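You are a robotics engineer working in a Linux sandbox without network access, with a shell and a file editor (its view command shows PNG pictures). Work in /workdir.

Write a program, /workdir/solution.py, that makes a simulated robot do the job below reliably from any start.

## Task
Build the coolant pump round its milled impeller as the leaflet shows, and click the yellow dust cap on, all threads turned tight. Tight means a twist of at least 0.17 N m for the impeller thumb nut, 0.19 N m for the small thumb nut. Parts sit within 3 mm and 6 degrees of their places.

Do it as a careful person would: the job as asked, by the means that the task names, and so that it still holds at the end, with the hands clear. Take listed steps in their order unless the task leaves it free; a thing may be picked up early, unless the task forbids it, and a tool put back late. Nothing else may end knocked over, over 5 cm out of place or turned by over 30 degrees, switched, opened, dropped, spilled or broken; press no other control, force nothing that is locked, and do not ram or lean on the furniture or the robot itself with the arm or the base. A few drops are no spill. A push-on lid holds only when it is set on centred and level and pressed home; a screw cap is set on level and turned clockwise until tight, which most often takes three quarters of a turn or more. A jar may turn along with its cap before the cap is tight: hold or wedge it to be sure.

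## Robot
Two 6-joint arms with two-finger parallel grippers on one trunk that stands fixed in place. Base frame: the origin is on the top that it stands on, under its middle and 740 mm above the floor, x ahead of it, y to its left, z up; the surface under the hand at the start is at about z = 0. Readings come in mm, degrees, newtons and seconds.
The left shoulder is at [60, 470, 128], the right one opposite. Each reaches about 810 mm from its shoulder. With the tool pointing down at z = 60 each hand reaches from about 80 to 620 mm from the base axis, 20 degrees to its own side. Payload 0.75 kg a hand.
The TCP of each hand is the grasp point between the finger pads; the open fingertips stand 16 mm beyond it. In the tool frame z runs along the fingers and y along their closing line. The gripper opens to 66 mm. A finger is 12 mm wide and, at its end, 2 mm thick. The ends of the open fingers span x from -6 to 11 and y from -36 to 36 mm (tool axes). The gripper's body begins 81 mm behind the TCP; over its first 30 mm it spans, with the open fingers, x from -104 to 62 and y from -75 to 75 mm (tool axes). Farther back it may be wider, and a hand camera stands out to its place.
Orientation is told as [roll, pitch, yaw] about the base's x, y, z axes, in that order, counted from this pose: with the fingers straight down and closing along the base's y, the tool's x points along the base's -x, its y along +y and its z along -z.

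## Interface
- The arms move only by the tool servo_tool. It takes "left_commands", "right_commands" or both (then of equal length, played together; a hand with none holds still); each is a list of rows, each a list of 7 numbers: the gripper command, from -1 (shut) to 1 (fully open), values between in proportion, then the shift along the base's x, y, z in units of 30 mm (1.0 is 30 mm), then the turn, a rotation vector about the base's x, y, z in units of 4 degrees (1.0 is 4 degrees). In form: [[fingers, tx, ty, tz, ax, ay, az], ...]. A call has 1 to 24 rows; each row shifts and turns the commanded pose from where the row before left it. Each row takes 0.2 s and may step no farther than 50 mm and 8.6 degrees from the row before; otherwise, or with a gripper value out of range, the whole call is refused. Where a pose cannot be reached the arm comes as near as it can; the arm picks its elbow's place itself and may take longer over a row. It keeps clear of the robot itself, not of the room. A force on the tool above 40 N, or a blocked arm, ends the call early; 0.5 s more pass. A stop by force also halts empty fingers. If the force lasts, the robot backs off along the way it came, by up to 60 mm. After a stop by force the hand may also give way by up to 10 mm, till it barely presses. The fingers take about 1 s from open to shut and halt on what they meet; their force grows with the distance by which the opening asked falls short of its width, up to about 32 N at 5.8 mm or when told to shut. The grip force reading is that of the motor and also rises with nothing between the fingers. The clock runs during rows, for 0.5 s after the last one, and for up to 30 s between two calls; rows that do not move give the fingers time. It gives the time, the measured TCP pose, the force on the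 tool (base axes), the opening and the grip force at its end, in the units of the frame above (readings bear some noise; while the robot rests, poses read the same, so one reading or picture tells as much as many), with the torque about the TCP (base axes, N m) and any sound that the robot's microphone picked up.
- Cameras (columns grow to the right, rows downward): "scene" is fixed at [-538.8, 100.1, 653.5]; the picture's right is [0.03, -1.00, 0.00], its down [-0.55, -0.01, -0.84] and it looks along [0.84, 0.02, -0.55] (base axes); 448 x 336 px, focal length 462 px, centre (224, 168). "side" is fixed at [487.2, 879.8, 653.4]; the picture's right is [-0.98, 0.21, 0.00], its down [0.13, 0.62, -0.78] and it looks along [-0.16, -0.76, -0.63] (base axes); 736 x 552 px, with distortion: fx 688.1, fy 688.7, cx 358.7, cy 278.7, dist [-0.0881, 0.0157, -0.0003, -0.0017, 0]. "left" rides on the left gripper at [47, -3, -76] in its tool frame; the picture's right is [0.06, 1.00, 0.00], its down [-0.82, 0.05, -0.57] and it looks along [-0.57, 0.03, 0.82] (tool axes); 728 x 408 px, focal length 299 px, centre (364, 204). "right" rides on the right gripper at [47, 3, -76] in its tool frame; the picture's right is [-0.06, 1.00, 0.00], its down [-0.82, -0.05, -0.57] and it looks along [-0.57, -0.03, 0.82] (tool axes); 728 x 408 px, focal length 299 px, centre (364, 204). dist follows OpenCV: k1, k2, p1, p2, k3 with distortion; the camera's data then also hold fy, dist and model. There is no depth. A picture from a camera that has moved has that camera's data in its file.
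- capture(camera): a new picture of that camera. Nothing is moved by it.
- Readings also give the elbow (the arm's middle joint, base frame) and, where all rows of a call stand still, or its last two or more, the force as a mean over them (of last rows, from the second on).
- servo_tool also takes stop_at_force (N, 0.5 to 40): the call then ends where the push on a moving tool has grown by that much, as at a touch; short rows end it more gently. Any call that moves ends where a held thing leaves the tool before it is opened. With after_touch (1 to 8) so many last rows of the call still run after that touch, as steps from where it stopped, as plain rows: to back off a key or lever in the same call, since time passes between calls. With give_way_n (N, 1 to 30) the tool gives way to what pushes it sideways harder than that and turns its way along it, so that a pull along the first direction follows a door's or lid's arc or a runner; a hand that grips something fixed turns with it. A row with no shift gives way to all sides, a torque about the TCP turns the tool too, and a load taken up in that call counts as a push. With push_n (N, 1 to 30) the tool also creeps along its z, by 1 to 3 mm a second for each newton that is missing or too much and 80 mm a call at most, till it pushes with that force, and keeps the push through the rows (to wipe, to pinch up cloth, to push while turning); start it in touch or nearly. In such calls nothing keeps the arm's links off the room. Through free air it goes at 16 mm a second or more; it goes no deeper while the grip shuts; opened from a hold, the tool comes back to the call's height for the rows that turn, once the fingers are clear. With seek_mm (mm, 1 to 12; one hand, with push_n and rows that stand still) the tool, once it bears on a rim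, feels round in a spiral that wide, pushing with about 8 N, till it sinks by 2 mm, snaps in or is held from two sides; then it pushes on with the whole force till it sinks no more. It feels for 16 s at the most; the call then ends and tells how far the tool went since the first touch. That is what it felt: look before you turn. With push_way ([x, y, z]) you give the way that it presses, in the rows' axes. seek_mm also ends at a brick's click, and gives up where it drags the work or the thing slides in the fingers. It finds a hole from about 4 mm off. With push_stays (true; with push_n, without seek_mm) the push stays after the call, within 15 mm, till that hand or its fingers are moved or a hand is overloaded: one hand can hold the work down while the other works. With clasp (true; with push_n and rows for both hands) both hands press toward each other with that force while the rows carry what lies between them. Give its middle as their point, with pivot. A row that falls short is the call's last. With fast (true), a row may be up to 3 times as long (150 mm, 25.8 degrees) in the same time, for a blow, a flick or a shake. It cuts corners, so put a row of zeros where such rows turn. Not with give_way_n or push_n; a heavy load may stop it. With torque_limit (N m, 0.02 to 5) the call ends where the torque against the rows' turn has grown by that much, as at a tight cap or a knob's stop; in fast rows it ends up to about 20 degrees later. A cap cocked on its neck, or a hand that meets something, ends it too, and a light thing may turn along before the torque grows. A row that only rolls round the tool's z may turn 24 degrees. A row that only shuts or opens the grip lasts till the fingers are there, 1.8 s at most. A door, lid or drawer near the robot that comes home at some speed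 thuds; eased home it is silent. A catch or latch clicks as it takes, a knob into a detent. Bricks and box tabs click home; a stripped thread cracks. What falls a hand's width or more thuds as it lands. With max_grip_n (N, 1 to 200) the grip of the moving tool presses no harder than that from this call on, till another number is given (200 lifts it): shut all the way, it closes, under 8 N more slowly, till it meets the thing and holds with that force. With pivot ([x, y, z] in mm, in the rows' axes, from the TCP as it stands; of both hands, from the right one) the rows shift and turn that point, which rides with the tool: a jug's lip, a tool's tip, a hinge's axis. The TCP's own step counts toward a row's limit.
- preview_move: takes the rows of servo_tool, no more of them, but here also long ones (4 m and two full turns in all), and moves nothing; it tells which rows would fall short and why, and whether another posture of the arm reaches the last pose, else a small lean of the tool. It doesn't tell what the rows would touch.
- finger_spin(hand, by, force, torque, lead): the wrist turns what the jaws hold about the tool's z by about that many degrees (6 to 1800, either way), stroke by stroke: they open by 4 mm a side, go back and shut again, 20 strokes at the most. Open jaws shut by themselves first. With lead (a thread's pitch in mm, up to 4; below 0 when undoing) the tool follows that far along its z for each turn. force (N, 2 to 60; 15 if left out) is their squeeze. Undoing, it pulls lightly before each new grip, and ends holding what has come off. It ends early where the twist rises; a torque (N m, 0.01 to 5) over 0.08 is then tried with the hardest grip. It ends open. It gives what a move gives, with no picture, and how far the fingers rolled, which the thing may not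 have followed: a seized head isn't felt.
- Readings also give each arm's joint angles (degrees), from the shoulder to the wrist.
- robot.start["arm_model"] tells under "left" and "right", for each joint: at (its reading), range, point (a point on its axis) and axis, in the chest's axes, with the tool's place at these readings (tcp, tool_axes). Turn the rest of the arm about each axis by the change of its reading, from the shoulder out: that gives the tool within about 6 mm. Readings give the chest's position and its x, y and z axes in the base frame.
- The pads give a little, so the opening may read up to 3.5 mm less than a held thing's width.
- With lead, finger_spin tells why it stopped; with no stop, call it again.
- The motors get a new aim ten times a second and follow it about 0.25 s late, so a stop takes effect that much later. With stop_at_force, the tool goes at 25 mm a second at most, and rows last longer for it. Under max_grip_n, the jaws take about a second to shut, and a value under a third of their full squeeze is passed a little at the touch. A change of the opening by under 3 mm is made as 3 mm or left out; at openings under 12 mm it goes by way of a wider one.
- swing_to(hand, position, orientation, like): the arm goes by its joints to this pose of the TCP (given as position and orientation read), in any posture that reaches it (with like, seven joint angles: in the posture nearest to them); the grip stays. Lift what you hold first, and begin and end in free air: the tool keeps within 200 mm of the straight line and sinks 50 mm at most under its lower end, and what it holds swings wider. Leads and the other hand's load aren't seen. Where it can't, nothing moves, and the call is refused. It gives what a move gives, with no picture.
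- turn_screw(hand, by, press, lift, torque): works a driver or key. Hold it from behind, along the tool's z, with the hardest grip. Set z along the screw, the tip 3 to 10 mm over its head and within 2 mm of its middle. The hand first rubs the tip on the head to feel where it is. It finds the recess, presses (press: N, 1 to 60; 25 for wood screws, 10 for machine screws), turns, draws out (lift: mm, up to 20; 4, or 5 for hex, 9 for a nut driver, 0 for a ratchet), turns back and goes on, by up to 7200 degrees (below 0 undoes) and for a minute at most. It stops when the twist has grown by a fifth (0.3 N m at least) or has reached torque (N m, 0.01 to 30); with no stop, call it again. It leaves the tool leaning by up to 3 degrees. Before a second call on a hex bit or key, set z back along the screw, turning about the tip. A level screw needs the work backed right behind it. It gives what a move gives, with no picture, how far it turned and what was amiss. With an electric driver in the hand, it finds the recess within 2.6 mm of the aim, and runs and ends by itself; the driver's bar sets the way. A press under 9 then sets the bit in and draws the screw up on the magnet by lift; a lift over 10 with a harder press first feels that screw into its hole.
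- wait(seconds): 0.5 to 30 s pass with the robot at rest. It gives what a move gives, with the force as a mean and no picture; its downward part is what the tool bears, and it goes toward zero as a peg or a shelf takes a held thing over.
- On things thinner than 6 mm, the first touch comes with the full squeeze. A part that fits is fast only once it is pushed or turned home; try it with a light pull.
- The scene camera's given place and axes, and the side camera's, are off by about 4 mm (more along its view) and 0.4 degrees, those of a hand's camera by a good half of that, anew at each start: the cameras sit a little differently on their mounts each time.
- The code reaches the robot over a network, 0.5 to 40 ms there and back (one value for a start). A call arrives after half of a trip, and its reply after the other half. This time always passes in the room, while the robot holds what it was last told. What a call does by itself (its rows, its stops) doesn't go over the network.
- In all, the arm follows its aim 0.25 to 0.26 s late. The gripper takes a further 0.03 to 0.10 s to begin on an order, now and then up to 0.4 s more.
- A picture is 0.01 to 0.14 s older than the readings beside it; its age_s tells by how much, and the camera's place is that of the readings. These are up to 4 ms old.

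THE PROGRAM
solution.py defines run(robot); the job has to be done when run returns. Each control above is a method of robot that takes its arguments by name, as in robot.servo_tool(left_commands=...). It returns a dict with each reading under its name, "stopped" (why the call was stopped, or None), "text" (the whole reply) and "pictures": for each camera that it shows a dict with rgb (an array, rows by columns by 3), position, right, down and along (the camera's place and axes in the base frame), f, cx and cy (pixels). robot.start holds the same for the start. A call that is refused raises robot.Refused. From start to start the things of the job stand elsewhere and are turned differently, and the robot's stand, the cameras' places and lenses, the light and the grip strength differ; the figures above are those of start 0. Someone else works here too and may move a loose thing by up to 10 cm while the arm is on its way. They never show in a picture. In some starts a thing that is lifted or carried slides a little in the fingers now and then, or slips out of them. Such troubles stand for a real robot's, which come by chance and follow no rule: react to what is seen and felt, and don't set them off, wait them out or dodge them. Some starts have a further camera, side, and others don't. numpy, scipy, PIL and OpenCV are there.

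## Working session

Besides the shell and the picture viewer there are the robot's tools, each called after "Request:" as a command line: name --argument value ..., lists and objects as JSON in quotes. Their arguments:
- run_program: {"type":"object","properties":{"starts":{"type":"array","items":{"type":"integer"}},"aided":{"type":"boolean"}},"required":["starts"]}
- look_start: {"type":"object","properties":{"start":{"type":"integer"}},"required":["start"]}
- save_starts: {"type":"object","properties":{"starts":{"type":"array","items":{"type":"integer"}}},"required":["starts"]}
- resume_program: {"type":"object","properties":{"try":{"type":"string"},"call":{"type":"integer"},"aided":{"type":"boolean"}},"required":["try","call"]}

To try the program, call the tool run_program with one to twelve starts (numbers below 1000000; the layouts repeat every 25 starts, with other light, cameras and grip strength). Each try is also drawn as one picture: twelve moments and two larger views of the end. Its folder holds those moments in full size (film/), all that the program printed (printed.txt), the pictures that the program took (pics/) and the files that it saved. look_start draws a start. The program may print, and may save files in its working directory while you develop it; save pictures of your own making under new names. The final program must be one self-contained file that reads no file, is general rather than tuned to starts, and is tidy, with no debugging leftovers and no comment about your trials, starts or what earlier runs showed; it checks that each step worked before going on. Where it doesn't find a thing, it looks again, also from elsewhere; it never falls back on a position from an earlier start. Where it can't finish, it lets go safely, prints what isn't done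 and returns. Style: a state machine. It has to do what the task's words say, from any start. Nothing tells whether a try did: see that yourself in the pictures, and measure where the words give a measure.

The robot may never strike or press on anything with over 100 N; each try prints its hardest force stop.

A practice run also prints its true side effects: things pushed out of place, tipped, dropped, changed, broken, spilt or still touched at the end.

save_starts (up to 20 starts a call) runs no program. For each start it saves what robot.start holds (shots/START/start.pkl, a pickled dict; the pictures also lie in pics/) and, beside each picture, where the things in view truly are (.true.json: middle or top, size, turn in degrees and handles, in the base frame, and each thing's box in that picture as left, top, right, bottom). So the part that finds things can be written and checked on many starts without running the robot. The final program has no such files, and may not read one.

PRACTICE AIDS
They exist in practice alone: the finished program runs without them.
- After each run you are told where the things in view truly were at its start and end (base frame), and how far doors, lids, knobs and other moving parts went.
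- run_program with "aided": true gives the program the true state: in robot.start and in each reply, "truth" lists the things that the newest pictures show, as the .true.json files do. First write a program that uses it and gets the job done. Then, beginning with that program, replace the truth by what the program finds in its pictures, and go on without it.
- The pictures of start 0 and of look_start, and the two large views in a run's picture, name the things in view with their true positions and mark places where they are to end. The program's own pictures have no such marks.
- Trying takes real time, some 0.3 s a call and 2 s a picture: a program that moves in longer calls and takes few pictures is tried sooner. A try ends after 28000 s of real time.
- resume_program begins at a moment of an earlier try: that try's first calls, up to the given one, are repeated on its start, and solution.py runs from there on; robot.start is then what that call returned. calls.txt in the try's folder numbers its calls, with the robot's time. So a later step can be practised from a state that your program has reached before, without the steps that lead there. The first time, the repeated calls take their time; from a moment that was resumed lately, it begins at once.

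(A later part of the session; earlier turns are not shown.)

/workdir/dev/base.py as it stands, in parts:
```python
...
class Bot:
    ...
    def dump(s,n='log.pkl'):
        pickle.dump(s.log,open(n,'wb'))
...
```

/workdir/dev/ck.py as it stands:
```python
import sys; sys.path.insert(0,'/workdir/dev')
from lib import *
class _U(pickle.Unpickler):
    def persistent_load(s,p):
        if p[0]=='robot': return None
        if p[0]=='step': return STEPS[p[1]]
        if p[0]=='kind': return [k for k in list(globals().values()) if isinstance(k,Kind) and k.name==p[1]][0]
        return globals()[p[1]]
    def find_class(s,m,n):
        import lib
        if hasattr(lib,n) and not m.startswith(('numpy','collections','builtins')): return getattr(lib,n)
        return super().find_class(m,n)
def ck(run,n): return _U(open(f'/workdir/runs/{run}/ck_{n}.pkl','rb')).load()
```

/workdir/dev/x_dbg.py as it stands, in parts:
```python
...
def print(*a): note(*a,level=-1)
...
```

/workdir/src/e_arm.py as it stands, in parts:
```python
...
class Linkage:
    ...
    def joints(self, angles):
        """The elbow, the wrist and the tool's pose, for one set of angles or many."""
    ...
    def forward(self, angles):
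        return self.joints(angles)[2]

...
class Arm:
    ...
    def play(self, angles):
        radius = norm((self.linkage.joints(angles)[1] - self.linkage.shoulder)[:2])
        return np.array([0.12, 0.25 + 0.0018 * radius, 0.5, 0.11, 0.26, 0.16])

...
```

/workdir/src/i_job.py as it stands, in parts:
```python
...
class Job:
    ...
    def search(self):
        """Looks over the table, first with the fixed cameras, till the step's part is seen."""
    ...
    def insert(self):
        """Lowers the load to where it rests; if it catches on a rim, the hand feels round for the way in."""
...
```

```bash
cd /workdir && cat dev/jl.py; python3 dev/jl.py 026_start319 200 216; W=240 dev/lg 026_start319 2 | grep -E "^\[(1[0-8][0-9])\]" | grep -vE "sees|overview" | tail -50
```

```text
import sys; sys.path.insert(0,'/workdir/dev')
from ck import *
run,a,b=sys.argv[1],int(sys.argv[2]),int(sys.argv[3])
cks=sorted(int(f.split('_')[-1][:-4]) for f in glob.glob(f'/workdir/runs/{run}/ck_*.pkl')); n0=max(k for k in cks if k<=max(a,int(sys.argv[4]) if len(sys.argv)>4 else a))
_,tr,job,name=ck(run,n0); arms={x.hand:x for x in job.arms}; print(name,n0)
S=inverse(job.pedestal.T@job.seat) if job.seat is not None else np.eye(4)
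np.set_printoptions(precision=2,formatter={'float':lambda x:'%6.2f'%x})
for n,h,old,new,start,ang,told,trim,droop,F,rows in pickle.load(open(f'/workdir/runs/{run}/joints.pkl','rb')):
    if a<=n<=b:
        A=arms[h]; R=rot_z(ang[0]).T@inverse(S)[:3,:3]
        tip=R@carry(S@A.pose_at(ang),[0,0,15.5]); atip=R@carry(S@A.pose_at(new-droop),[0,0,15.5])
        print(n,h[0],'%2d'%rows,'d_aim',(new-old)[:5],'j6 %4.0f'%ang[5],'slack',((new-droop-ang)/A.play(ang))[:5],'tip',tip,'aim',atip,'F',rot_z(ang[0]).T@F)
print(ang)
align 200
202 r 15 d_aim [-26.41  62.92 -96.01  -6.42  33.89] j6    9 slack [ -0.80   1.04  -1.66  -2.24  -0.09] tip [153.45 -207.57 147.77] aim [156.38 -209.50 139.89] F [-14.61   1.12  -3.60]
204 r  5 d_aim [ -0.05  -0.33  11.56  -0.34 -10.21] j6    9 slack [  1.30   0.72   1.19  -1.83  -1.09] tip [155.30 -210.82  94.00] aim [153.39 -209.88  81.68] F [  4.12   0.19   4.40]
205 r  1 d_aim [  0.20  -2.27   1.65   0.00  -1.64] j6    9 slack [  2.87  -1.16   0.26  -1.09   0.40] tip [154.09 -210.86  82.78] aim [154.19 -207.77  96.34] F [ 21.23  -0.11   1.00]
206 r  1 d_aim [  0.26   0.25  -0.25  -0.08   0.02] j6    9 slack [  2.88  -0.95  -0.05  -2.62   0.15] tip [153.29 -208.54  83.30] aim [154.10 -206.05  95.30] F [  6.76  -0.30  -2.80]
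207 r  3 d_aim [ -0.41   0.25   0.81   0.08  -1.09] j6    9 slack [ -0.81  -0.71   1.43  -0.86  -1.67] tip [155.18 -208.68  83.86] aim [154.39 -209.98  88.76] F [ 17.47   0.86   2.20]
209 r  4 d_aim [ -0.06  -0.17   2.37  -0.06  -2.20] j6    9 slack [ -0.76  -0.78   0.62  -1.42  -0.95] tip [152.36 -208.92  70.03] aim [152.74 -210.40  78.04] F [ 17.92   0.39   1.50]
211 r  1 d_aim [ -0.02   0.47  -0.63   0.01   0.16] j6    9 slack [ -0.70  -0.42  -0.07  -1.29  -0.91] tip [153.12 -209.19  71.34] aim [154.57 -210.56  76.99] F [ -6.56   0.67  -4.90]
213 r  2 d_aim [  0.01   0.37  -0.09  -0.01  -0.28] j6    9 slack [ -0.40  -0.04  -0.25  -2.15  -1.48] tip [153.76 -209.08  72.28] aim [155.72 -210.40  73.96] F [ -7.03   0.84  -2.70]
214 r  2 d_aim [  0.02   0.22   0.19  -0.02  -0.40] j6    9 slack [ -0.47   0.13   0.30  -1.68  -1.81] tip [155.17 -209.11  73.03] aim [156.06 -210.30  70.95] F [ -5.03   0.08  -0.40]
215 r  2 d_aim [  0.02  -0.21   0.95  -0.03  -0.73] j6    9 slack [  0.15  -0.03   1.23  -2.71  -1.61] tip [156.15 -209.21  70.98] aim [154.98 -209.99  67.99] F [ 10.99   0.23   3.40]
216 r  1 d_aim [  0.00   0.00   0.00   0.00   0.00] j6   10 slack [  0.41   0.41  -7.83   0.01  23.19] tip [159.60 -209.93  55.42] aim [155.14 -209.91  68.18] F [  5.12   0.69  15.80]
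[ 46.51 -27.71 112.22  -2.44  96.62  -1.67]
[137]   pedestal True share 0.67 n 148 [ 0.3  0.2  0.  -0.  -0.  -0.1]
[137]  CHECK bronze spacer share 0.81 n 37 [-0.1  0.5  1.  -0.4 -0.4  0. ] seat 0.81 others 0.81
[137]    truth bronze spacer [-0.7 -0.7 54. ] [49.0, 58.0] tilt 0 ped [276.0, 49.0] -135.00
[137] == next_step dowel pin t=0
[137] == find dowel pin t=0
[137] == approach dowel pin t=0
[137]  plan right lean -16 direct True cost 11 [ 98.2  -6.1 136.1  -3.1  35.1  -0.5] [  21.9 -160.1    5.1]
[143]   pin share 0.74 n 22 scale 1.59
[143]   pin share 0.77 n 22 scale 1.59
[143]  plan right lean -16 direct True cost 7 [ 97.1  -6.1 136.5  -2.9  35.   -1.8] [  28.  -162.     3.4]
[144] == pick dowel pin t=0
[148]   spot share 0.80 [ 0.5  0.1 -0.  -0.  -0.1  0. ]
[152]   at grasp [-0.8 -0.3 -1.1  0.3  0.4  0.4]
[154]   load share 0.76 [-0.  -0.1 -0.1 -0.  -0.1  0. ] w 6.70
[157]   load share 0.87 [ 0.4  0.1  0.1  0.2 -0.6  0. ] w 6.70
[157] == align dowel pin t=0
[160]   load share 0.81 [-0.  -0.   0.1 -0.  -0.2 -0. ] w 6.70
[160]   pedestal True share 0.83 n 53 [ 0.2  2.2  0.1  0.1 -0.1  0.2]
[163]   off 14 [0.2 0.6 0.6] [ 0.1 -0.1  0.1]
[165]   pedestal True share 0.74 n 82 [ 0.4 -0.1  0.2  0.1 -0.1 -0.1]
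[165]   off 9 [-0.7  0.4 -1.1] [ 0.1 -0.   0.3]
[167]   load share 0.93 [-0.  -0.   0.1  0.  -0.1 -0. ] w 6.70
[167]   pedestal True share 0.73 n 81 [ 0.2  0.2 -0.1  0.2 -0.   0. ]
[167]   off 5 [0.  0.3 3. ] [ 0.3 -0.2  0.4]
[169]   pedestal True share 0.72 n 80 [-0.1  0.   0.2  0.  -0.  -0. ]
[169]   off 2 [0.3 0.1 1.7] [ 0.5 -0.2  0.4]
[169] == insert dowel pin t=0
[170]   lower 3 [-0.6  0.2 13.4] [10.2, 18.7, 1.2]
[171]   lower 3 [-0.5 -0.1 12.2] [6.0, 11.4, -2.0]
[172]   lower 3 [ 0.  -0.2 11.8] [7.0, 15.9, 1.5]
[173]   lower 3 [-0.  -0.2  8.3] [7.7, 17.3, 1.5]
[174]   lower 5.25 [ 0.1 -0.3  5.2] [7.0, 17.4, 1.6]
[175]   lower 3.00 [ 0.4 -0.3  4.4] [6.1, 13.1, 2.2]
[176]   lower 3.00 [ 0.6 -0.4  2. ] [6.4, 13.6, 2.5]
[177]   lower 3.00 [ 0.5 -0.2 -0.5] [5.4, 12.7, 3.0]
[178]   lower 3.00 [ 1.  -0.2 -0.6] [6.3, 14.3, 7.9]
[179]   lower 3.00 [ 1.5 -0.1 -0.6] [5.3, 13.8, 9.1]
[179] == release dowel pin t=181
[182] == check dowel pin t=185
[183]   pedestal True share 0.70 n 53 [ 0.1 -0.  -0.   0.  -0.2  0. ]
[183]  CHECK dowel pin share 0.80 n 24 [ 0.1 -0.3 -0.2 -0.2 -0.1  0. ] seat 0.80 others 0.64
[183]    truth dowel pin [-45.3  25.5  46. ] [26.0, 66.0] tilt 0 ped [276.0, 49.0] -135.00
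[183] == next_step dowel pin t=0
[183] == find dowel pin t=0
[183] == approach dowel pin t=0
[183]  plan right lean -16 direct True cost 7 [ 99.9 -13.7 144.3   2.9  35.3 -18.5] [   7.5 -207.7    3.4]
[186]   pin share 0.78 n 22 scale 1.35
[186]   pin share 0.25 n 22 scale 1.35
[186]  plan right lean -16 direct True cost 3 [ 99.8 -13.3 143.9   3.3  35.5 -19.7] [   6.7 -206.2    3.6]
[187] == pick dowel pin t=0
```

```bash
cd /workdir && cat > tmp/s1.py <<'EOF'
import sys,re; sys.path.insert(0,'/workdir/dev')
from ck import *
rows=[]
for run in sorted(glob.glob('/workdir/runs/02[06]_*')+glob.glob('/workdir/runs/019_*')):
    J={j[0]:j for j in pickle.load(open(run+'/joints.pkl','rb'))}
    kind=None
    for l in open(run+'/log.txt'):
        m=re.search(r'== align (.*) t=',l)
        if m: kind=m[1]
        m=re.match(r'\d \[(\d+)\]   off 2 \[(.*?)\]',l)
        if m:
            n=int(m[1]); j=J.get(n-1) or J.get(n-2); off=np.array(m[2].split(),float)
            rows.append((j[5][2],j[5][1],*off,run[-8:],n,kind))
R=np.array([r[:5] for r in rows])
for lo,hi in ((0,50),(50,55),(55,60),(60,70),(70,90),(90,110),(110,170)):
    s=(R[:,0]>=lo)&(R[:,0]<hi); print(lo,hi,s.sum(),'rms',np.sqrt((R[s,2:]**2).mean(0)),'max',np.abs(R[s,2:]).max(0) if s.any() else '')
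for r in rows:
    if np.hypot(r[2],r[3])>1.0: print(np.array(r[:5]),r[5:])
EOF
python3 tmp/s1.py; grep -c sought runs/02[06]_*/log.txt runs/019*/log.txt | grep -v ":0"; grep -c "== back_off" runs/02[06]_*/log.txt runs/019*/log.txt | grep -v ":0"; grep -c "== retake" runs/02[06]_*/log.txt runs/019*/log.txt | grep -v ":0"
```

```text
0 50 3 rms [1.41 0.22 3.01] max [2.4 0.3 4.1]
50 55 16 rms [0.38 0.44 3.65] max [0.9 1.1 9.6]
55 60 38 rms [1.04 0.49 2.09] max [4.  1.6 7. ]
60 70 47 rms [0.56 0.37 1.83] max [1.9 0.9 5.9]
70 90 130 rms [0.63 0.45 0.99] max [3.7 1.5 3.5]
90 110 93 rms [0.55 0.49 0.83] max [1.5 1.4 2.4]
110 170 15 rms [0.51 0.99 0.65] max [1.1 1.9 1.6]
[75.52 25.08 -1.5   0.3   0.2 ] ('start103', 277, 'impeller thumb nut')
[64.75 30.93 -0.6  -0.9  -0.1 ] ('start104', 395, 'inlet cover')
[95.37 12.27  0.6   1.1  -1.7 ] ('start109', 98, 'bronze spacer')
[111.06   7.13   0.4   -1.8   -0.4 ] ('start109', 140, 'dowel pin')
[111.06   7.22   0.2   -1.3   -1.  ] ('start109', 152, 'dowel pin')
[117.55   1.11  -0.4   -1.3   -0.1 ] ('start109', 189, 'dowel pin')
[117.21   1.34   0.1   -1.     0.  ] ('start109', 201, 'dowel pin')
[81.53 20.26 -1.   -0.1  -1.8 ] ('start109', 544, 'small thumb nut')
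[103.88   4.56   0.7   -1.4    0.1 ] ('start109', 618, 'small thumb nut')
[104.16   4.59   1.1    0.2   -1.2 ] ('start109', 630, 'small thumb nut')
[98.73  8.4  -1.2  -0.2  -0.7 ] ('start109', 704, 'small thumb nut')
[77.64 24.07 -1.1   0.2  -3.  ] ('start123', 48, 'shaft seal')
[58.7  39.87 -1.5   0.1  -2.6 ] ('start123', 177, 'dowel pin')
[79.08 22.66 -1.   -0.6  -0.3 ] ('start123', 279, 'impeller thumb nut')
[90.34 12.68  0.2   1.3   0.2 ] ('start123', 400, 'inlet cover')
[94.07 13.42  0.9   0.6  -0.6 ] ('start201', 271, 'impeller thumb nut')
[91.48 12.33 -1.3   0.8  -1.9 ] ('start201', 419, 'inlet cover')
[78.83 22.27  0.1  -1.3   0.8 ] ('start201', 470, 'small thumb nut')
[74.89 25.54 -0.2  -1.2   0.3 ] ('start202', 99, 'bronze spacer')
[46.45 46.01  2.4  -0.1   3.2 ] ('start202', 144, 'dowel pin')
[55.72 40.91  2.8   0.    5.7 ] ('start202', 198, 'dowel pin')
[77.34 24.09 -0.9   0.5  -0.8 ] ('start202', 296, 'impeller thumb nut')
[54.82 36.14  0.2  -1.1   3.  ] ('start205', 466, 'small thumb nut')
[55.27 40.75  4.    0.5   7.  ] ('start207', 189, 'dowel pin')
[57.35 40.03  0.6  -1.6   2.9 ] ('start207', 201, 'dowel pin')
[81.81 17.16  1.   -0.6  -0.4 ] ('start207', 383, 'casing')
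[88.37 13.24 -1.2  -1.3   0.2 ] ('start211', 361, 'casing')
[67.38 27.09 -1.    0.3  -1.1 ] ('start212', 385, 'casing')
[59.68 32.94 -1.4  -0.1   1.2 ] ('start212', 433, 'inlet cover')
[61.78 31.97 -1.    0.5  -0.6 ] ('start212', 805, 'dust cap')
[70.1  32.41 -1.3   0.4  -1.1 ] ('start214', 157, 'dowel pin')
[80.52 17.74  2.3   1.5  -3.5 ] ('start217', 412, 'casing')
[77.13 23.75  0.8  -0.9   0.1 ] ('start217', 556, 'small thumb nut')
[90.47 13.17 -0.9  -0.6  -1.1 ] ('start218', 216, 'impeller')
[133.81  -8.48   1.1    1.5    0.1 ] ('start300', 210, 'dowel pin')
[91.46 12.38 -0.9   0.8   0.2 ] ('start300', 273, 'impeller')
[66.21 27.4  -1.2   0.1   1.5 ] ('start303', 368, 'casing')
[75.62 25.02 -1.    0.3  -0.6 ] ('start305', 69, 'shaft seal')
[70.33 25.14  3.7   1.    2.2 ] ('start305', 257, 'impeller')
[72.51 23.66  0.4   1.2   2.9 ] ('start305', 270, 'impeller')
[93.67 13.3  -1.5   0.3   0.5 ] ('start308', 282, 'impeller thumb nut')
[91.7  14.59  0.6  -1.    1.  ] ('start308', 295, 'impeller thumb nut')
[99.41  8.19  1.   -0.1  -0.5 ] ('start308', 558, 'small thumb nut')
[95.88  9.44 -0.3  -1.2  -0.7 ] ('start308', 744, 'dust cap')
[100.99   7.21   0.9   -0.6   -0.2 ] ('start318', 595, 'small thumb nut')
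[96.29 10.54 -0.2  -1.2   0.2 ] ('start318', 687, 'small thumb nut')
[58.49 39.68 -1.2  -0.1   1.4 ] ('start319', 212, 'dowel pin')
[101.49  13.37  -1.2    0.    -1.4 ] ('start320', 191, 'dowel pin')
[122.02  -1.75  -0.2   -1.9   -1.1 ] ('start320', 231, 'dowel pin')
[81.57 17.8   1.4  -0.   -0.4 ] ('start320', 413, 'casing')
[58.59 38.97 -1.2  -0.4   0.2 ] ('start321', 209, 'dowel pin')
[62.82 36.78 -0.7   0.8  -1.5 ] ('start321', 223, 'dowel pin')
[70.55 27.98 -0.1  -1.1  -0.6 ] ('start321', 312, 'impeller thumb nut')
[78.49 20.48  0.3   1.2   0.5 ] ('start321', 404, 'casing')
[55.11 35.54 -1.2   1.2  -1.1 ] ('start322', 440, 'inlet cover')
[60.12 38.23  1.9   0.    5.9 ] ('start324', 208, 'dowel pin')
runs/020_start207/log.txt:1
runs/020_start214/log.txt:1
runs/026_start303/log.txt:1
runs/026_start308/log.txt:1
runs/026_start314/log.txt:1
runs/026_start319/log.txt:2
runs/026_start321/log.txt:2
runs/026_start322/log.txt:1
runs/019_start104/log.txt:2
runs/019_start110/log.txt:1
runs/019_start116/log.txt:3
runs/020_start201/log.txt:2
runs/020_start202/log.txt:2
runs/020_start207/log.txt:2
runs/020_start211/log.txt:1
runs/020_start212/log.txt:1
runs/020_start214/log.txt:1
runs/020_start217/log.txt:1
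runs/026_start300/log.txt:1
runs/026_start305/log.txt:1
runs/026_start308/log.txt:2
runs/026_start320/log.txt:2
runs/026_start321/log.txt:2
runs/026_start322/log.txt:1
runs/026_start324/log.txt:1
runs/019_start103/log.txt:1
runs/019_start104/log.txt:1
runs/019_start109/log.txt:3
runs/019_start123/log.txt:2
runs/020_start212/log.txt:1
runs/026_start315/log.txt:1
runs/026_start319/log.txt:5
runs/019_start116/log.txt:3
```

```bash
cd /workdir && W=220 dev/lg 026_start315 1 | grep -E "^\[(5[0-9][0-9])\]" | grep -vE "sees|overview|pedestal True" | head -70; python3 dev/jl.py 026_start315 535 549 2>&1 | cut -c1-220
```

```text
[500]   load share 0.63 [ 0.  -0.1 -0.3  0.8 -0.   0. ] w 23.90
[500] == align small thumb nut t=0
[503]   load share 0.65 [-0.1  0.1 -0.1 -0.6 -0.1 -0. ] w 23.20
[510]   load share 0.55 [ 0.  -0.2 -0.2 -0.5  0.1  0. ] w 23.20
[512]   off 2 [ 0.2 -0.1  3.1] [-0.1 -0.6 -0.6]
[512] == insert small thumb nut t=0
[518]   lower 3.00 [ 0.1 -0.3  0.6] [8.1, -12.0, 10.2]
[518] == screw small thumb nut t=598
[520]   stroke 204 tip [-0.7 -1.4 14.8] j6 150 w 23.2 Tq 0.04 [7.3, -10.9, 3.2] [-0.3 -0.4  0.2 -1.3  2.2  1. ]
[526]   stroke 503 tip [-0.3 -0.8 13.7] j6 149 w 23.2 Tq 0.01 [2.0, -2.8, 1.0] [-0.8 -0.3 -0.4  1.6  0.8  1.4]
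[532]   stroke 801 tip [-0.1 -0.4 13.3] j6 149 w 23.2 Tq 0.05 [0.1, 1.0, 1.0] [-0.2 -0.3 -0.3  0.6 -0.   3.2]
[538]   stroke 1099 tip [-0.7 -2.  12.9] j6 149 w 23.2 Tq 0.04 [-0.2, 1.1, 0.2] [-0.9 -0.3 -0.6  0.7  1.6  3.2]
[543]   recentre [-2.1  0.8 -2.6] [0.7 1.1 6.4]
[545]   recentre [0.7 1.1 6.4] [ 0.1 -1.1  6.8]
[547]   recentre [ 0.1 -1.1  6.8] [ 0.4 -1.1  6.3]
[549]   recentre [ 0.4 -1.1  6.3] [-0.1  0.7  2.6]
[549] Trouble: the hand has strayed from the small thumb nut
[549] == recover small thumb nut t=646
[553] == carry_on small thumb nut t=651
[553] == check small thumb nut t=651
[554]  CHECK small thumb nut share 0.82 n 54 [ 0.2  0.4  2.6  0.3 -0.5 -0. ] seat 0.82 others 0.83
[554]    truth small thumb nut [ 0. 53. 99.] [91.0, 107.0] tilt 0 ped [310.0, 80.0] -90.00
[554] == retake small thumb nut t=0
[565]   load share 0.79 [ 0.   0.1  0.3 -0.3  0.1  0. ] w 23.60
[565] == insert small thumb nut t=0
[566]   lower 3.00 [-0.3 -0.1 -3.1] [8.8, -11.9, 12.0]
[566] == screw small thumb nut t=664
[568]   stroke 1303 tip [ 0.7  1.1 13.9] j6 150 w 23.6 Tq 0.07 [-2.6, 1.2, 0.4] [ 1.7 -0.3  0.1  0.9 -1.6  2.3]
[573]   recentre [ 0.3 -1.8 -2.8] [ 0.3 -1.5  3.1]
[576]   stroke 1602 tip [0.6 0.8 5.3] j6 149 w 23.9 Tq 0.07 [-3.2, 3.3, 1.3] [ 0.8 -0.4 -0.4  0.4  1.1  3.3]
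[581]   recentre [ 0.6 -1.3  4.1] [ 0.5 -2.3  3. ]
[584]   stroke 1901 tip [0.8 1.  5.2] j6 149 w 23.6 Tq 0.06 [-0.3, -0.9, -0.5] [ 1.8 -0.3 -0.6 -1.4  1.8  1. ]
[589]   recentre [ 1.  -1.1  3.3] [-0.1 -1.   1.4]
[592]   stroke 2099 tip [-0.4 -0.   6.3] j6 49 w 23.6 Tq 0.00 [4.1, -5.0, -0.7] [ 0.8 -0.2 -0.7  0.7  2.3  2.3]
[593]   stroke 2166 tip [0.1 0.5 6.1] j6 115 w 23.2 Tq -0.20 [1.5, -1.6, 1.5] [ 1.2  0.6  0.9  0.5 -0.6 -1. ]
[595]   tighten j6 117.0 Tq 0.288
[596]   tighten j6 119.5 Tq 0.320
[596] == release small thumb nut t=710
screw 518
535 l 14 d_aim [  0.00   0.00   0.00   0.00   0.00] j6 -149 slack [ -1.14   0.16   0.18  -0.55   0.19] tip [  1.27   0.88  13.72] aim [  0.60  -0.54  11.63] F [  5.46  -0.26   1.30]
536 l  1 d_aim [  0.00   0.03   0.00   0.04  -0.11] j6 -149 slack [ -1.31   0.16   0.28   0.73   0.35] tip [  2.06   0.68  13.74] aim [  1.01  -0.40  11.41] F [  4.80  -0.13   2.70]
537 l  1 d_aim [  0.00   0.00   0.00   0.00   0.00] j6 -149 slack [ -0.60   0.17   0.13   2.78   0.53] tip [  1.92  -0.90  13.46] aim [  1.01  -0.39  11.41] F [ 10.83  -1.44   8.00]
538 l 14 d_aim [  0.00   0.00   0.00   0.00   0.00] j6  149 slack [ -1.77   0.20  -0.17   0.75   1.09] tip [  1.79   1.14  12.94] aim [  1.01  -0.40  11.42] F [ -1.00   0.51   0.20]
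539 l  1 d_aim [  0.00   0.00   0.00   0.00  -0.19] j6  149 slack [ -1.41   0.18  -0.09  -0.00   0.11] tip [  1.71   1.08  13.03] aim [  1.72  -0.39  11.43] F [-11.92  -0.47  -3.20]
540 l  1 d_aim [  0.00   0.00   0.00   0.00   0.00] j6  149 slack [ -1.66   0.11   0.15   0.47  -0.36] tip [  1.76   1.14  12.93] aim [  1.72  -0.39  11.42] F [  1.18  -0.27  -0.20]
541 l 14 d_aim [  0.00   0.00   0.00   0.00   0.00] j6 -149 slack [ -1.31   0.14   0.07  -0.54  -0.03] tip [  1.91   1.20  13.02] aim [  1.72  -0.39  11.42] F [ -7.50   0.05  -2.90]
542 l  1 d_aim [ -0.22   2.18  -0.94   0.00   1.28] j6 -150 slack [ -0.63   0.86  -0.59  -1.18   1.25] tip [  0.41  -1.15   4.27] aim [ -0.08  -2.28  -2.74] F [-19.82  -0.72  -3.60]
543 l  1 d_aim [  0.00  -0.09   0.35   0.11  -0.18] j6 -150 slack [ -0.57   0.76   0.11  -0.21   0.63] tip [  0.49  -1.21   4.07] aim [ -0.98  -1.89  -3.77] F [ -4.54  -0.21   1.80]
544 l  1 d_aim [  0.24  -2.20  -0.00   0.00   0.39] j6 -150 slack [  1.35  -1.11  -0.12  -1.27   0.83] tip [ -1.26  -0.72   3.94] aim [ -1.15   0.13  15.26] F [ 15.42  -0.97  -1.30]
545 l  4 d_aim [ -0.23   1.49   0.11   0.12  -0.08] j6 -150 slack [ -1.50   0.15   0.13  -1.06   0.89] tip [ -0.92   0.57   3.63] aim [ -2.18  -1.42   1.86] F [ 12.10  -0.24   4.60]
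546 l  1 d_aim [  0.23  -1.49  -0.46  -0.23   0.00] j6 -150 slack [  0.04  -1.09  -1.05  -0.79   0.56] tip [ -1.81   0.02   3.56] aim [  0.67  -0.27  17.05] F [  0.09  -1.20  -6.90]
547 l  4 d_aim [ -0.08   1.46   0.58   0.08  -0.00] j6 -149 slack [ -0.92   0.24   0.14   0.02   1.13] tip [ -1.15   0.32   4.17] aim [ -2.73  -0.63   1.48] F [ -2.84  -0.11  -0.50]
548 l  1 d_aim [ -0.16  -1.46  -0.58   0.00   0.08] j6 -149 slack [ -1.64  -1.07   0.56  -0.39  -1.78] tip [ -0.67  -0.19   7.85] aim [  0.40  -2.06  17.02] F [  0.32   0.26  -5.40]
549 l  4 d_aim [  0.05   1.44   0.00   0.03   0.45] j6 -149 slack [ -0.95   0.19   0.55  -0.26   1.32] tip [  0.67  -0.35   7.86] aim [ -2.00  -1.46   4.62] F [  5.42   0.04   1.70]
[-45.62 -28.13 112.00   2.20  96.43  -2.37]
```

```bash
cd /workdir && cat > tmp/s2.py <<'EOF'
import sys,re; sys.path.insert(0,'/workdir/dev')
from ck import *
_,tr,job,name=ck('026_start319',200); arms={a.hand:a for a in job.arms}
D=[]
for run in sorted(glob.glob('/workdir/runs/02[06]_*')+glob.glob('/workdir/runs/019_*')):
    st={}
    for l in open(run+'/log.txt'):
        m=re.match(r'\d \[(\d+)\] == (\w+)',l)
        if m: st[int(m[1])]=m[2]
    ks=np.array(sorted(st))
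    for n,h,old,new,start,ang,told,trim,droop,F,rows in pickle.load(open(run+'/joints.pkl','rb')):
        state=st[ks[ks<n].max()]
        if state not in('align','pick','approach','calibrate','release','insert'): continue
        A=arms[h]; p=A.play(ang); z=A.linkage.forward(ang)[2,3]
        if state=='insert' and F[2]>5: continue
        D.append((np.array([(old-droop-start)/p,(new-droop-ang)/p,ang-start,new-old,p,told]),rows,int(run[-3:]),h,state))
X=np.array([d[0] for d in D]); rows=np.array([d[1] for d in D]); rid=np.array([d[2]*2+(d[3]=='left') for d in D])
pickle.dump((X,rows,rid),open('/workdir/tmp/js.pkl','wb'))
for j in range(5):
    print('joint',j)
    s0,s1,mv,da,p=[X[:,k,j] for k in range(5)]
    for sg in (1,-1):
        out=[]
        for lo,hi in ((0.1,0.25),(0.25,0.5),(0.5,1),(1,2),(2,5),(5,300)):
            s=(mv*sg>=lo)&(mv*sg<hi)&(da*sg>0)
            if s.sum()>5:
                v=s1[s]*sg; 
                # within-run sd
                w=np.concatenate([v[rid[s]==r]-np.median(v[rid[s]==r]) for r in np.unique(rid[s]) if (rid[s]==r).sum()>2] or [np.zeros(1)])
                out.append(f'{lo}-{hi}: n{s.sum()} {np.median(v):.2f}±{1.48*np.median(abs(v-np.median(v))):.2f} (in-run {1.48*np.median(abs(w)):.2f})')
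        print('  ',sg,' | '.join(out))
EOF
python3 tmp/s2.py
```

```text
joint 0
   1 0.1-0.25: n491 1.14±1.03 (in-run 0.87) | 0.25-0.5: n231 0.95±1.37 (in-run 0.94) | 0.5-1: n99 1.17±1.41 (in-run 1.13) | 1-2: n70 1.20±1.17 (in-run 0.83) | 2-5: n67 0.97±1.26 (in-run 0.82) | 5-300: n540 1.37±1.49 (in-run 1.35)
   -1 0.1-0.25: n488 1.06±1.04 (in-run 0.81) | 0.25-0.5: n219 0.83±1.27 (in-run 1.08) | 0.5-1: n66 0.96±1.41 (in-run 0.59) | 1-2: n26 0.86±1.34 (in-run 1.13) | 2-5: n42 1.31±1.63 (in-run 1.01) | 5-300: n476 1.18±1.38 (in-run 1.17)
joint 1
   1 0.1-0.25: n810 0.95±0.21 (in-run 0.19) | 0.25-0.5: n1083 0.94±0.21 (in-run 0.19) | 0.5-1: n954 0.93±0.22 (in-run 0.18) | 1-2: n647 0.98±0.23 (in-run 0.18) | 2-5: n343 1.01±0.23 (in-run 0.20) | 5-300: n706 0.99±0.29 (in-run 0.25)
   -1 0.1-0.25: n109 1.07±0.29 (in-run 0.18) | 0.25-0.5: n89 1.09±0.21 (in-run 0.18) | 0.5-1: n93 1.11±0.32 (in-run 0.25) | 1-2: n273 1.19±0.25 (in-run 0.19) | 2-5: n586 1.13±0.25 (in-run 0.21) | 5-300: n515 0.95±0.52 (in-run 0.60)
joint 2
   1 0.1-0.25: n501 1.16±0.53 (in-run 0.45) | 0.25-0.5: n1117 1.18±0.55 (in-run 0.48) | 0.5-1: n1989 1.16±0.57 (in-run 0.53) | 1-2: n1160 1.11±0.58 (in-run 0.53) | 2-5: n278 1.09±0.72 (in-run 0.51) | 5-300: n545 1.18±0.56 (in-run 0.52)
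   -1 0.1-0.25: n62 0.76±0.69 (in-run 0.57) | 0.25-0.5: n87 0.64±0.50 (in-run 0.43) | 0.5-1: n111 0.69±0.67 (in-run 0.50) | 1-2: n225 0.70±0.60 (in-run 0.45) | 2-5: n553 0.60±0.62 (in-run 0.55) | 5-300: n913 0.59±1.08 (in-run 1.06)
joint 3
   1 0.1-0.25: n414 0.63±1.14 (in-run 0.87) | 0.25-0.5: n278 0.02±1.06 (in-run 0.93) | 0.5-1: n114 -0.07±1.44 (in-run 0.95) | 1-2: n73 0.20±1.71 (in-run 1.22) | 2-5: n59 1.57±1.54 (in-run 1.63) | 5-300: n40 1.18±1.70 (in-run 0.77)
   -1 0.1-0.25: n505 0.59±1.17 (in-run 1.00) | 0.25-0.5: n290 0.21±1.08 (in-run 0.94) | 0.5-1: n137 0.13±1.01 (in-run 0.71) | 1-2: n66 0.29±1.59 (in-run 1.13) | 2-5: n56 0.43±1.56 (in-run 0.66) | 5-300: n51 1.14±1.58 (in-run 0.48)
joint 4
   1 0.1-0.25: n38 0.84±0.74 (in-run 0.62) | 0.25-0.5: n35 0.52±0.87 (in-run 0.90) | 0.5-1: n53 0.21±1.07 (in-run 0.50) | 1-2: n36 0.38±0.84 (in-run 0.43) | 2-5: n401 0.49±1.04 (in-run 0.89) | 5-300: n1148 0.47±1.11 (in-run 1.03)
   -1 0.1-0.25: n194 1.29±1.13 (in-run 0.69) | 0.25-0.5: n776 1.41±0.92 (in-run 0.79) | 0.5-1: n1876 1.39±0.96 (in-run 0.87) | 1-2: n1979 1.28±0.97 (in-run 0.90) | 2-5: n869 1.21±1.00 (in-run 0.87) | 5-300: n611 1.40±1.02 (in-run 0.91)
```

```bash
cd /workdir && cat > tmp/s3.py <<'EOF'
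import pickle,numpy as np
np.set_printoptions(suppress=True,precision=2,linewidth=200)
X,rows,rid=pickle.load(open('/workdir/tmp/js.pkl','rb'))
sd=lambda v:1.48*np.median(abs(v-np.median(v)))
for j in range(5):
    s0,s1,mv,da,p,told=[X[:,k,j] for k in range(6)]
    pm=np.r_[0,mv[:-1]]; pt=np.r_[0,told[:-1]]; same=np.r_[False,(rid[1:]==rid[:-1])]&(abs(s0-np.r_[0,s1[:-1]])<.1)
    print('joint',j)
    for name,c in (('cont',(np.sign(pm)==np.sign(told))&(abs(pm)>.1)&(abs(pt)>.1)),('rev',(np.sign(pm)==-np.sign(told))&(abs(pm)>.1)&(abs(da)>abs(told)+.8*p))):
      for big in (0,1):
        out=[]
        for lo,hi in ((0.05,.12),(0.12,0.25),(0.25,0.5),(0.5,1),(1,3)):
            s=same&c&(abs(told)>=lo)&(abs(told)<hi)&((abs(pm)>4)==big)
            if s.sum()>8: e=(mv-told)[s]*np.sign(told[s]); out.append(f'{lo}-{hi}: n{s.sum()} {np.median(e):+.2f}±{sd(e):.2f} rms {np.sqrt((e**2).mean()):.2f}')
        print('  ',name,'after big' if big else '         ',' | '.join(out))
    s=same&(abs(da)<.03); print('   hold',s.sum(),np.sqrt((mv[s]**2).mean()))
EOF
python3 tmp/s3.py
```

```text
joint 0
   cont           0.05-0.12: n133 +0.02±0.08 rms 0.09 | 0.12-0.25: n98 -0.01±0.10 rms 0.10 | 0.25-0.5: n47 -0.00±0.14 rms 0.19 | 0.5-1: n17 +0.00±0.12 rms 0.20
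   cont after big 0.05-0.12: n57 +0.01±0.08 rms 0.09 | 0.12-0.25: n95 +0.01±0.10 rms 0.11 | 0.25-0.5: n110 -0.01±0.14 rms 0.14 | 0.5-1: n57 -0.02±0.16 rms 0.18 | 1-3: n65 +0.01±0.16 rms 0.18
   rev           0.05-0.12: n384 -0.05±0.07 rms 0.09 | 0.12-0.25: n172 -0.08±0.11 rms 0.14 | 0.25-0.5: n17 -0.06±0.23 rms 0.21
   rev after big 0.05-0.12: n44 -0.01±0.13 rms 0.12 | 0.12-0.25: n53 -0.01±0.15 rms 0.16 | 0.25-0.5: n46 -0.03±0.12 rms 0.11 | 0.5-1: n27 +0.06±0.13 rms 0.13 | 1-3: n21 -0.06±0.16 rms 0.17
   hold 3778 0.07530790079291393
joint 1
   cont           0.05-0.12: n193 -0.01±0.09 rms 0.09 | 0.12-0.25: n564 -0.00±0.10 rms 0.11 | 0.25-0.5: n916 +0.00±0.12 rms 0.13 | 0.5-1: n755 +0.01±0.13 rms 0.16 | 1-3: n670 +0.04±0.16 rms 0.18
   cont after big 0.05-0.12: n11 +0.24±0.21 rms 0.28 | 0.12-0.25: n33 +0.07±0.21 rms 0.30 | 0.25-0.5: n55 +0.06±0.25 rms 0.28 | 0.5-1: n111 +0.09±0.21 rms 0.25 | 1-3: n219 +0.02±0.18 rms 0.22
   rev           0.05-0.12: n16 -0.10±0.06 rms 0.18 | 0.12-0.25: n32 -0.14±0.09 rms 0.19 | 0.25-0.5: n62 -0.30±0.16 rms 0.33 | 0.5-1: n38 -0.43±0.35 rms 0.51 | 1-3: n72 -0.17±0.31 rms 0.32
   rev after big 0.05-0.12: n16 +0.02±0.26 rms 0.24 | 0.12-0.25: n23 +0.10±0.32 rms 0.24 | 0.25-0.5: n33 -0.11±0.28 rms 0.32 | 0.5-1: n18 -0.08±0.35 rms 0.28 | 1-3: n17 -0.17±0.21 rms 0.39
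   hold 992 0.12874927588841636
joint 2
   cont           0.05-0.12: n118 +0.04±0.11 rms 0.15 | 0.12-0.25: n301 -0.01±0.12 rms 0.14 | 0.25-0.5: n1142 +0.00±0.15 rms 0.17 | 0.5-1: n1838 +0.01±0.18 rms 0.20 | 1-3: n930 +0.03±0.23 rms 0.27
   cont after big 0.05-0.12: n12 +0.33±0.25 rms 0.36 | 0.12-0.25: n23 +0.09±0.22 rms 0.32 | 0.25-0.5: n51 +0.16±0.30 rms 0.34 | 0.5-1: n98 +0.03±0.33 rms 0.33 | 1-3: n188 +0.05±0.27 rms 0.34
   rev           0.12-0.25: n18 +0.20±0.20 rms 0.32 | 0.25-0.5: n37 +0.04±0.32 rms 0.31 | 0.5-1: n44 +0.02±0.35 rms 0.33 | 1-3: n126 +0.09±0.28 rms 0.33
   rev after big 0.05-0.12: n12 +0.06±0.29 rms 0.37 | 0.12-0.25: n20 +0.30±0.34 rms 0.43 | 0.25-0.5: n27 +0.18±0.43 rms 0.42 | 0.5-1: n38 +0.10±0.26 rms 0.35 | 1-3: n101 -0.10±0.33 rms 0.31
   hold 768 0.17037886514903725
joint 3
   cont           0.05-0.12: n110 -0.01±0.11 rms 0.12 | 0.12-0.25: n116 -0.03±0.16 rms 0.18 | 0.25-0.5: n73 -0.00±0.14 rms 0.22 | 0.5-1: n27 -0.14±0.29 rms 0.38 | 1-3: n33 -0.02±0.17 rms 0.21
   cont after big 0.12-0.25: n14 +0.03±0.20 rms 0.25 | 0.25-0.5: n9 +0.04±0.10 rms 0.15 | 0.5-1: n10 -0.04±0.13 rms 0.18 | 1-3: n12 +0.09±0.14 rms 0.20
   rev           0.05-0.12: n206 -0.01±0.11 rms 0.13 | 0.12-0.25: n74 +0.03±0.16 rms 0.16 | 0.25-0.5: n44 +0.08±0.14 rms 0.19 | 0.5-1: n19 +0.09±0.26 rms 0.26 | 1-3: n14 +0.07±0.16 rms 0.18
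   rev after big 0.25-0.5: n9 -0.03±0.11 rms 0.11 | 0.5-1: n10 -0.00±0.15 rms 0.16
   hold 5208 0.08686933373579486
joint 4
   cont           0.05-0.12: n43 +0.01±0.10 rms 0.12 | 0.12-0.25: n109 +0.03±0.12 rms 0.13 | 0.25-0.5: n649 +0.01±0.12 rms 0.14 | 0.5-1: n1770 +0.01±0.14 rms 0.16 | 1-3: n2070 +0.01±0.17 rms 0.19
   cont after big 0.12-0.25: n11 +0.16±0.21 rms 0.29 | 0.25-0.5: n16 +0.29±0.18 rms 0.32 | 0.5-1: n31 -0.08±0.38 rms 0.31 | 1-3: n356 -0.04±0.23 rms 0.28
   rev           0.12-0.25: n15 +0.05±0.18 rms 0.22 | 0.25-0.5: n14 +0.20±0.13 rms 0.30 | 0.5-1: n10 +0.03±0.32 rms 0.29 | 1-3: n25 -0.12±0.21 rms 0.27
   rev after big 0.12-0.25: n10 +0.37±0.14 rms 0.37 | 0.25-0.5: n21 +0.30±0.24 rms 0.36 | 0.5-1: n12 +0.03±0.23 rms 0.26 | 1-3: n80 -0.01±0.26 rms 0.27
   hold 745 0.1882478668258486
```

```bash
cd /workdir && for r in runs/02[06]_* runs/019_*; do grep -B3 -E "sought" $r/log.txt | grep -E "lower|sought" | cut -c1-90 | sed "s|^|$(basename $r) |"; grep -A14 sought $r/log.txt | grep -E "==" | head -3 | cut -c1-60; done 2>/dev/null | head -120
```

```text
020_start207 2 [64]   lower 6.00 [ 1.7 -0.1  8.6] [-1.3, 1.1, 14.8]
020_start207 1 [65]   lower 5.56 [ 2.  -0.4  6. ] [-1.7, 1.5, 17.5]
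020_start207 0 [66]   sought [ 0.9 -2.  -1.1] [-3.0, 6.1, -2.5] time: 87.5
020_start214 2 [119]   lower 6.00 [-0.5 -1.  13.1] [2.2, -3.6, 5.1]
020_start214 1 [120]   lower 6.00 [-0.3 -0.6  8.2] [2.0, -4.0, 9.7]
020_start214 0 [121]   sought [-0.3 -0.5 -1.1] [0.0, -1.4, 0.1] time: 138.9
0 [124] == release bronze spacer t=142
026_start303 2 [694]   lower 3 [0.1 0.3 6.7] [7.2, 23.5, 6.6]
026_start303 1 [695]   lower 3 [0.  0.1 6.6] [6.9, 21.6, 7.7]
026_start303 0 [696]   sought [ 3.5  0.7 -0.3] [-0.9, -2.7, -0.8] time: 813.1
0 [696] == screw small thumb nut t=813
026_start308 1 [559]   lower 3 [ 0.  -0.3  7.1] [1.1, -2.1, 13.5]
026_start308 0 [560]   sought [-1.1  0.4  6.8] [2.5, -1.6, 2.9] time: 611.5
026_start314 2 [127]   lower 6.00 [-0.   0.4 12. ] [0.3, -3.1, 6.0]
026_start314 1 [128]   lower 6.00 [-0.   0.4  7.7] [0.4, -5.1, 13.0]
026_start314 0 [129]   sought [ 0.3  0.1 -0.4] [-0.2, -1.1, 1.5] time: 129.2
026_start319 2 [213]   lower 3 [-0.5 -0.2 18.4] [-2.8, -6.5, -2.7]
026_start319 2 [214]   lower 3 [ 1.2 -0.2 19.2] [-1.5, -4.8, -0.4]
026_start319 1 [215]   lower 3 [ 2.1 -0.3 17.1] [2.9, 10.6, 3.4]
026_start319 0 [216]   sought [3.  6.1 1.5] [0.8, 5.1, 15.8] time: 233.7
026_start319 2 [233]   lower 5.63 [2.1 0.3 8.7] [-2.0, -7.6, 5.1]
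026_start319 1 [234]   lower 5.75 [4.3 0.  8.1] [3.8, 11.0, 14.0]
026_start319 0 [235]   sought [3.6 8.9 2.6] [2.8, 11.3, 15.0] time: 267.6
0 [216] == release dowel pin t=234
0 [220] == check dowel pin t=238
0 [235] == release dowel pin t=268
026_start321 2 [224]   lower 3 [-0.4  0.6 13.7] [-0.3, 1.2, 5.8]
026_start321 1 [225]   lower 3 [ 0.7  0.9 13.4] [3.0, 10.8, 14.1]
026_start321 0 [226]   sought [-2.1  2.6 -0.4] [-1.2, -2.6, 1.2] time: 235.4
026_start321 2 [660]   lower 3 [0.2 0.1 7. ] [0.2, -0.3, 8.0]
026_start321 1 [661]   lower 3 [-0.  -0.   6.6] [0.1, -0.4, 14.4]
026_start321 0 [662]   sought [-0.7  0.6  6.6] [2.9, -7.6, 4.6] time: 757.9
026_start322 2 [124]   lower 6.00 [-0.1 -0.  13.5] [1.2, -0.8, 5.6]
026_start322 1 [125]   lower 6.00 [ 0.  -0.1  8.5] [2.0, -2.0, 11.8]
026_start322 0 [126]   sought [ 0.1 -0.3 -0.9] [-3.3, 7.3, -3.4] time: 127.5
019_start104 2 [340]   lower 6.00 [ 1.  -0.2 21.7] [1.0, -4.0, 3.8]
019_start104 1 [341]   lower 6.00 [ 1.5 -0.6 17.7] [-0.1, -4.9, 7.1]
019_start104 0 [342]   sought [ 0.1 -3.3  0.3] [3.9, -3.5, 3.5] time: 389.9
019_start104 2 [378]   lower 3 [ 0.7 -0.1 21.4] [0.7, 4.7, 3.8]
019_start104 1 [379]   lower 3 [ 1.9 -0.3 20.8] [5.3, 10.3, 11.7]
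019_start104 0 [380]   sought [ 0.9  6.2 16.1] [-4.5, -7.9, -5.0] time: 447.0
0 [343] == release casing t=391
0 [347] == check casing t=396
0 [381] == back_off inlet cover t=448
019_start110 2 [339]   lower 3 [ 2.2  0.5 57.9] [6.1, -5.6, 8.1]
019_start110 1 [340]   lower 3 [ 3.1  0.7 56.1] [7.5, -8.7, 10.8]
019_start110 0 [341]   sought [ 0.3 -2.4 -0.8] [-0.2, 0.0, 0.6] time: 387.0
0 [343] == release casing t=388
019_start116 2 [144]   lower 3 [ 3.4  0.3 12. ] [8.1, 16.9, 8.0]
019_start116 1 [145]   lower 3 [ 3.7  0.2 12.1] [6.3, 15.4, 8.5]
019_start116 0 [146]   sought [ 2.3  4.1 -2.5] [-2.9, -8.3, -3.2] time: 160.3
019_start116 2 [188]   lower 3 [ 3.8 -0.3 10.4] [4.5, 11.4, 12.0]
019_start116 1 [189]   lower 3 [ 4.9 -0.6  9.8] [6.9, 15.4, 14.8]
019_start116 0 [190]   sought [3.9 6.8 2.6] [-2.4, -6.0, -1.3] time: 206.5
019_start116 2 [462]   lower 3 [-0.3  0.1  7.1] [8.2, -10.0, 8.5]
019_start116 1 [463]   lower 3 [-0.2  0.   6.9] [6.1, -8.1, 10.2]
019_start116 0 [464]   sought [-0.6  0.5  7.3] [-0.6, 0.5, 0.5] time: 533.7
0 [465] == screw small thumb nut t=534
```

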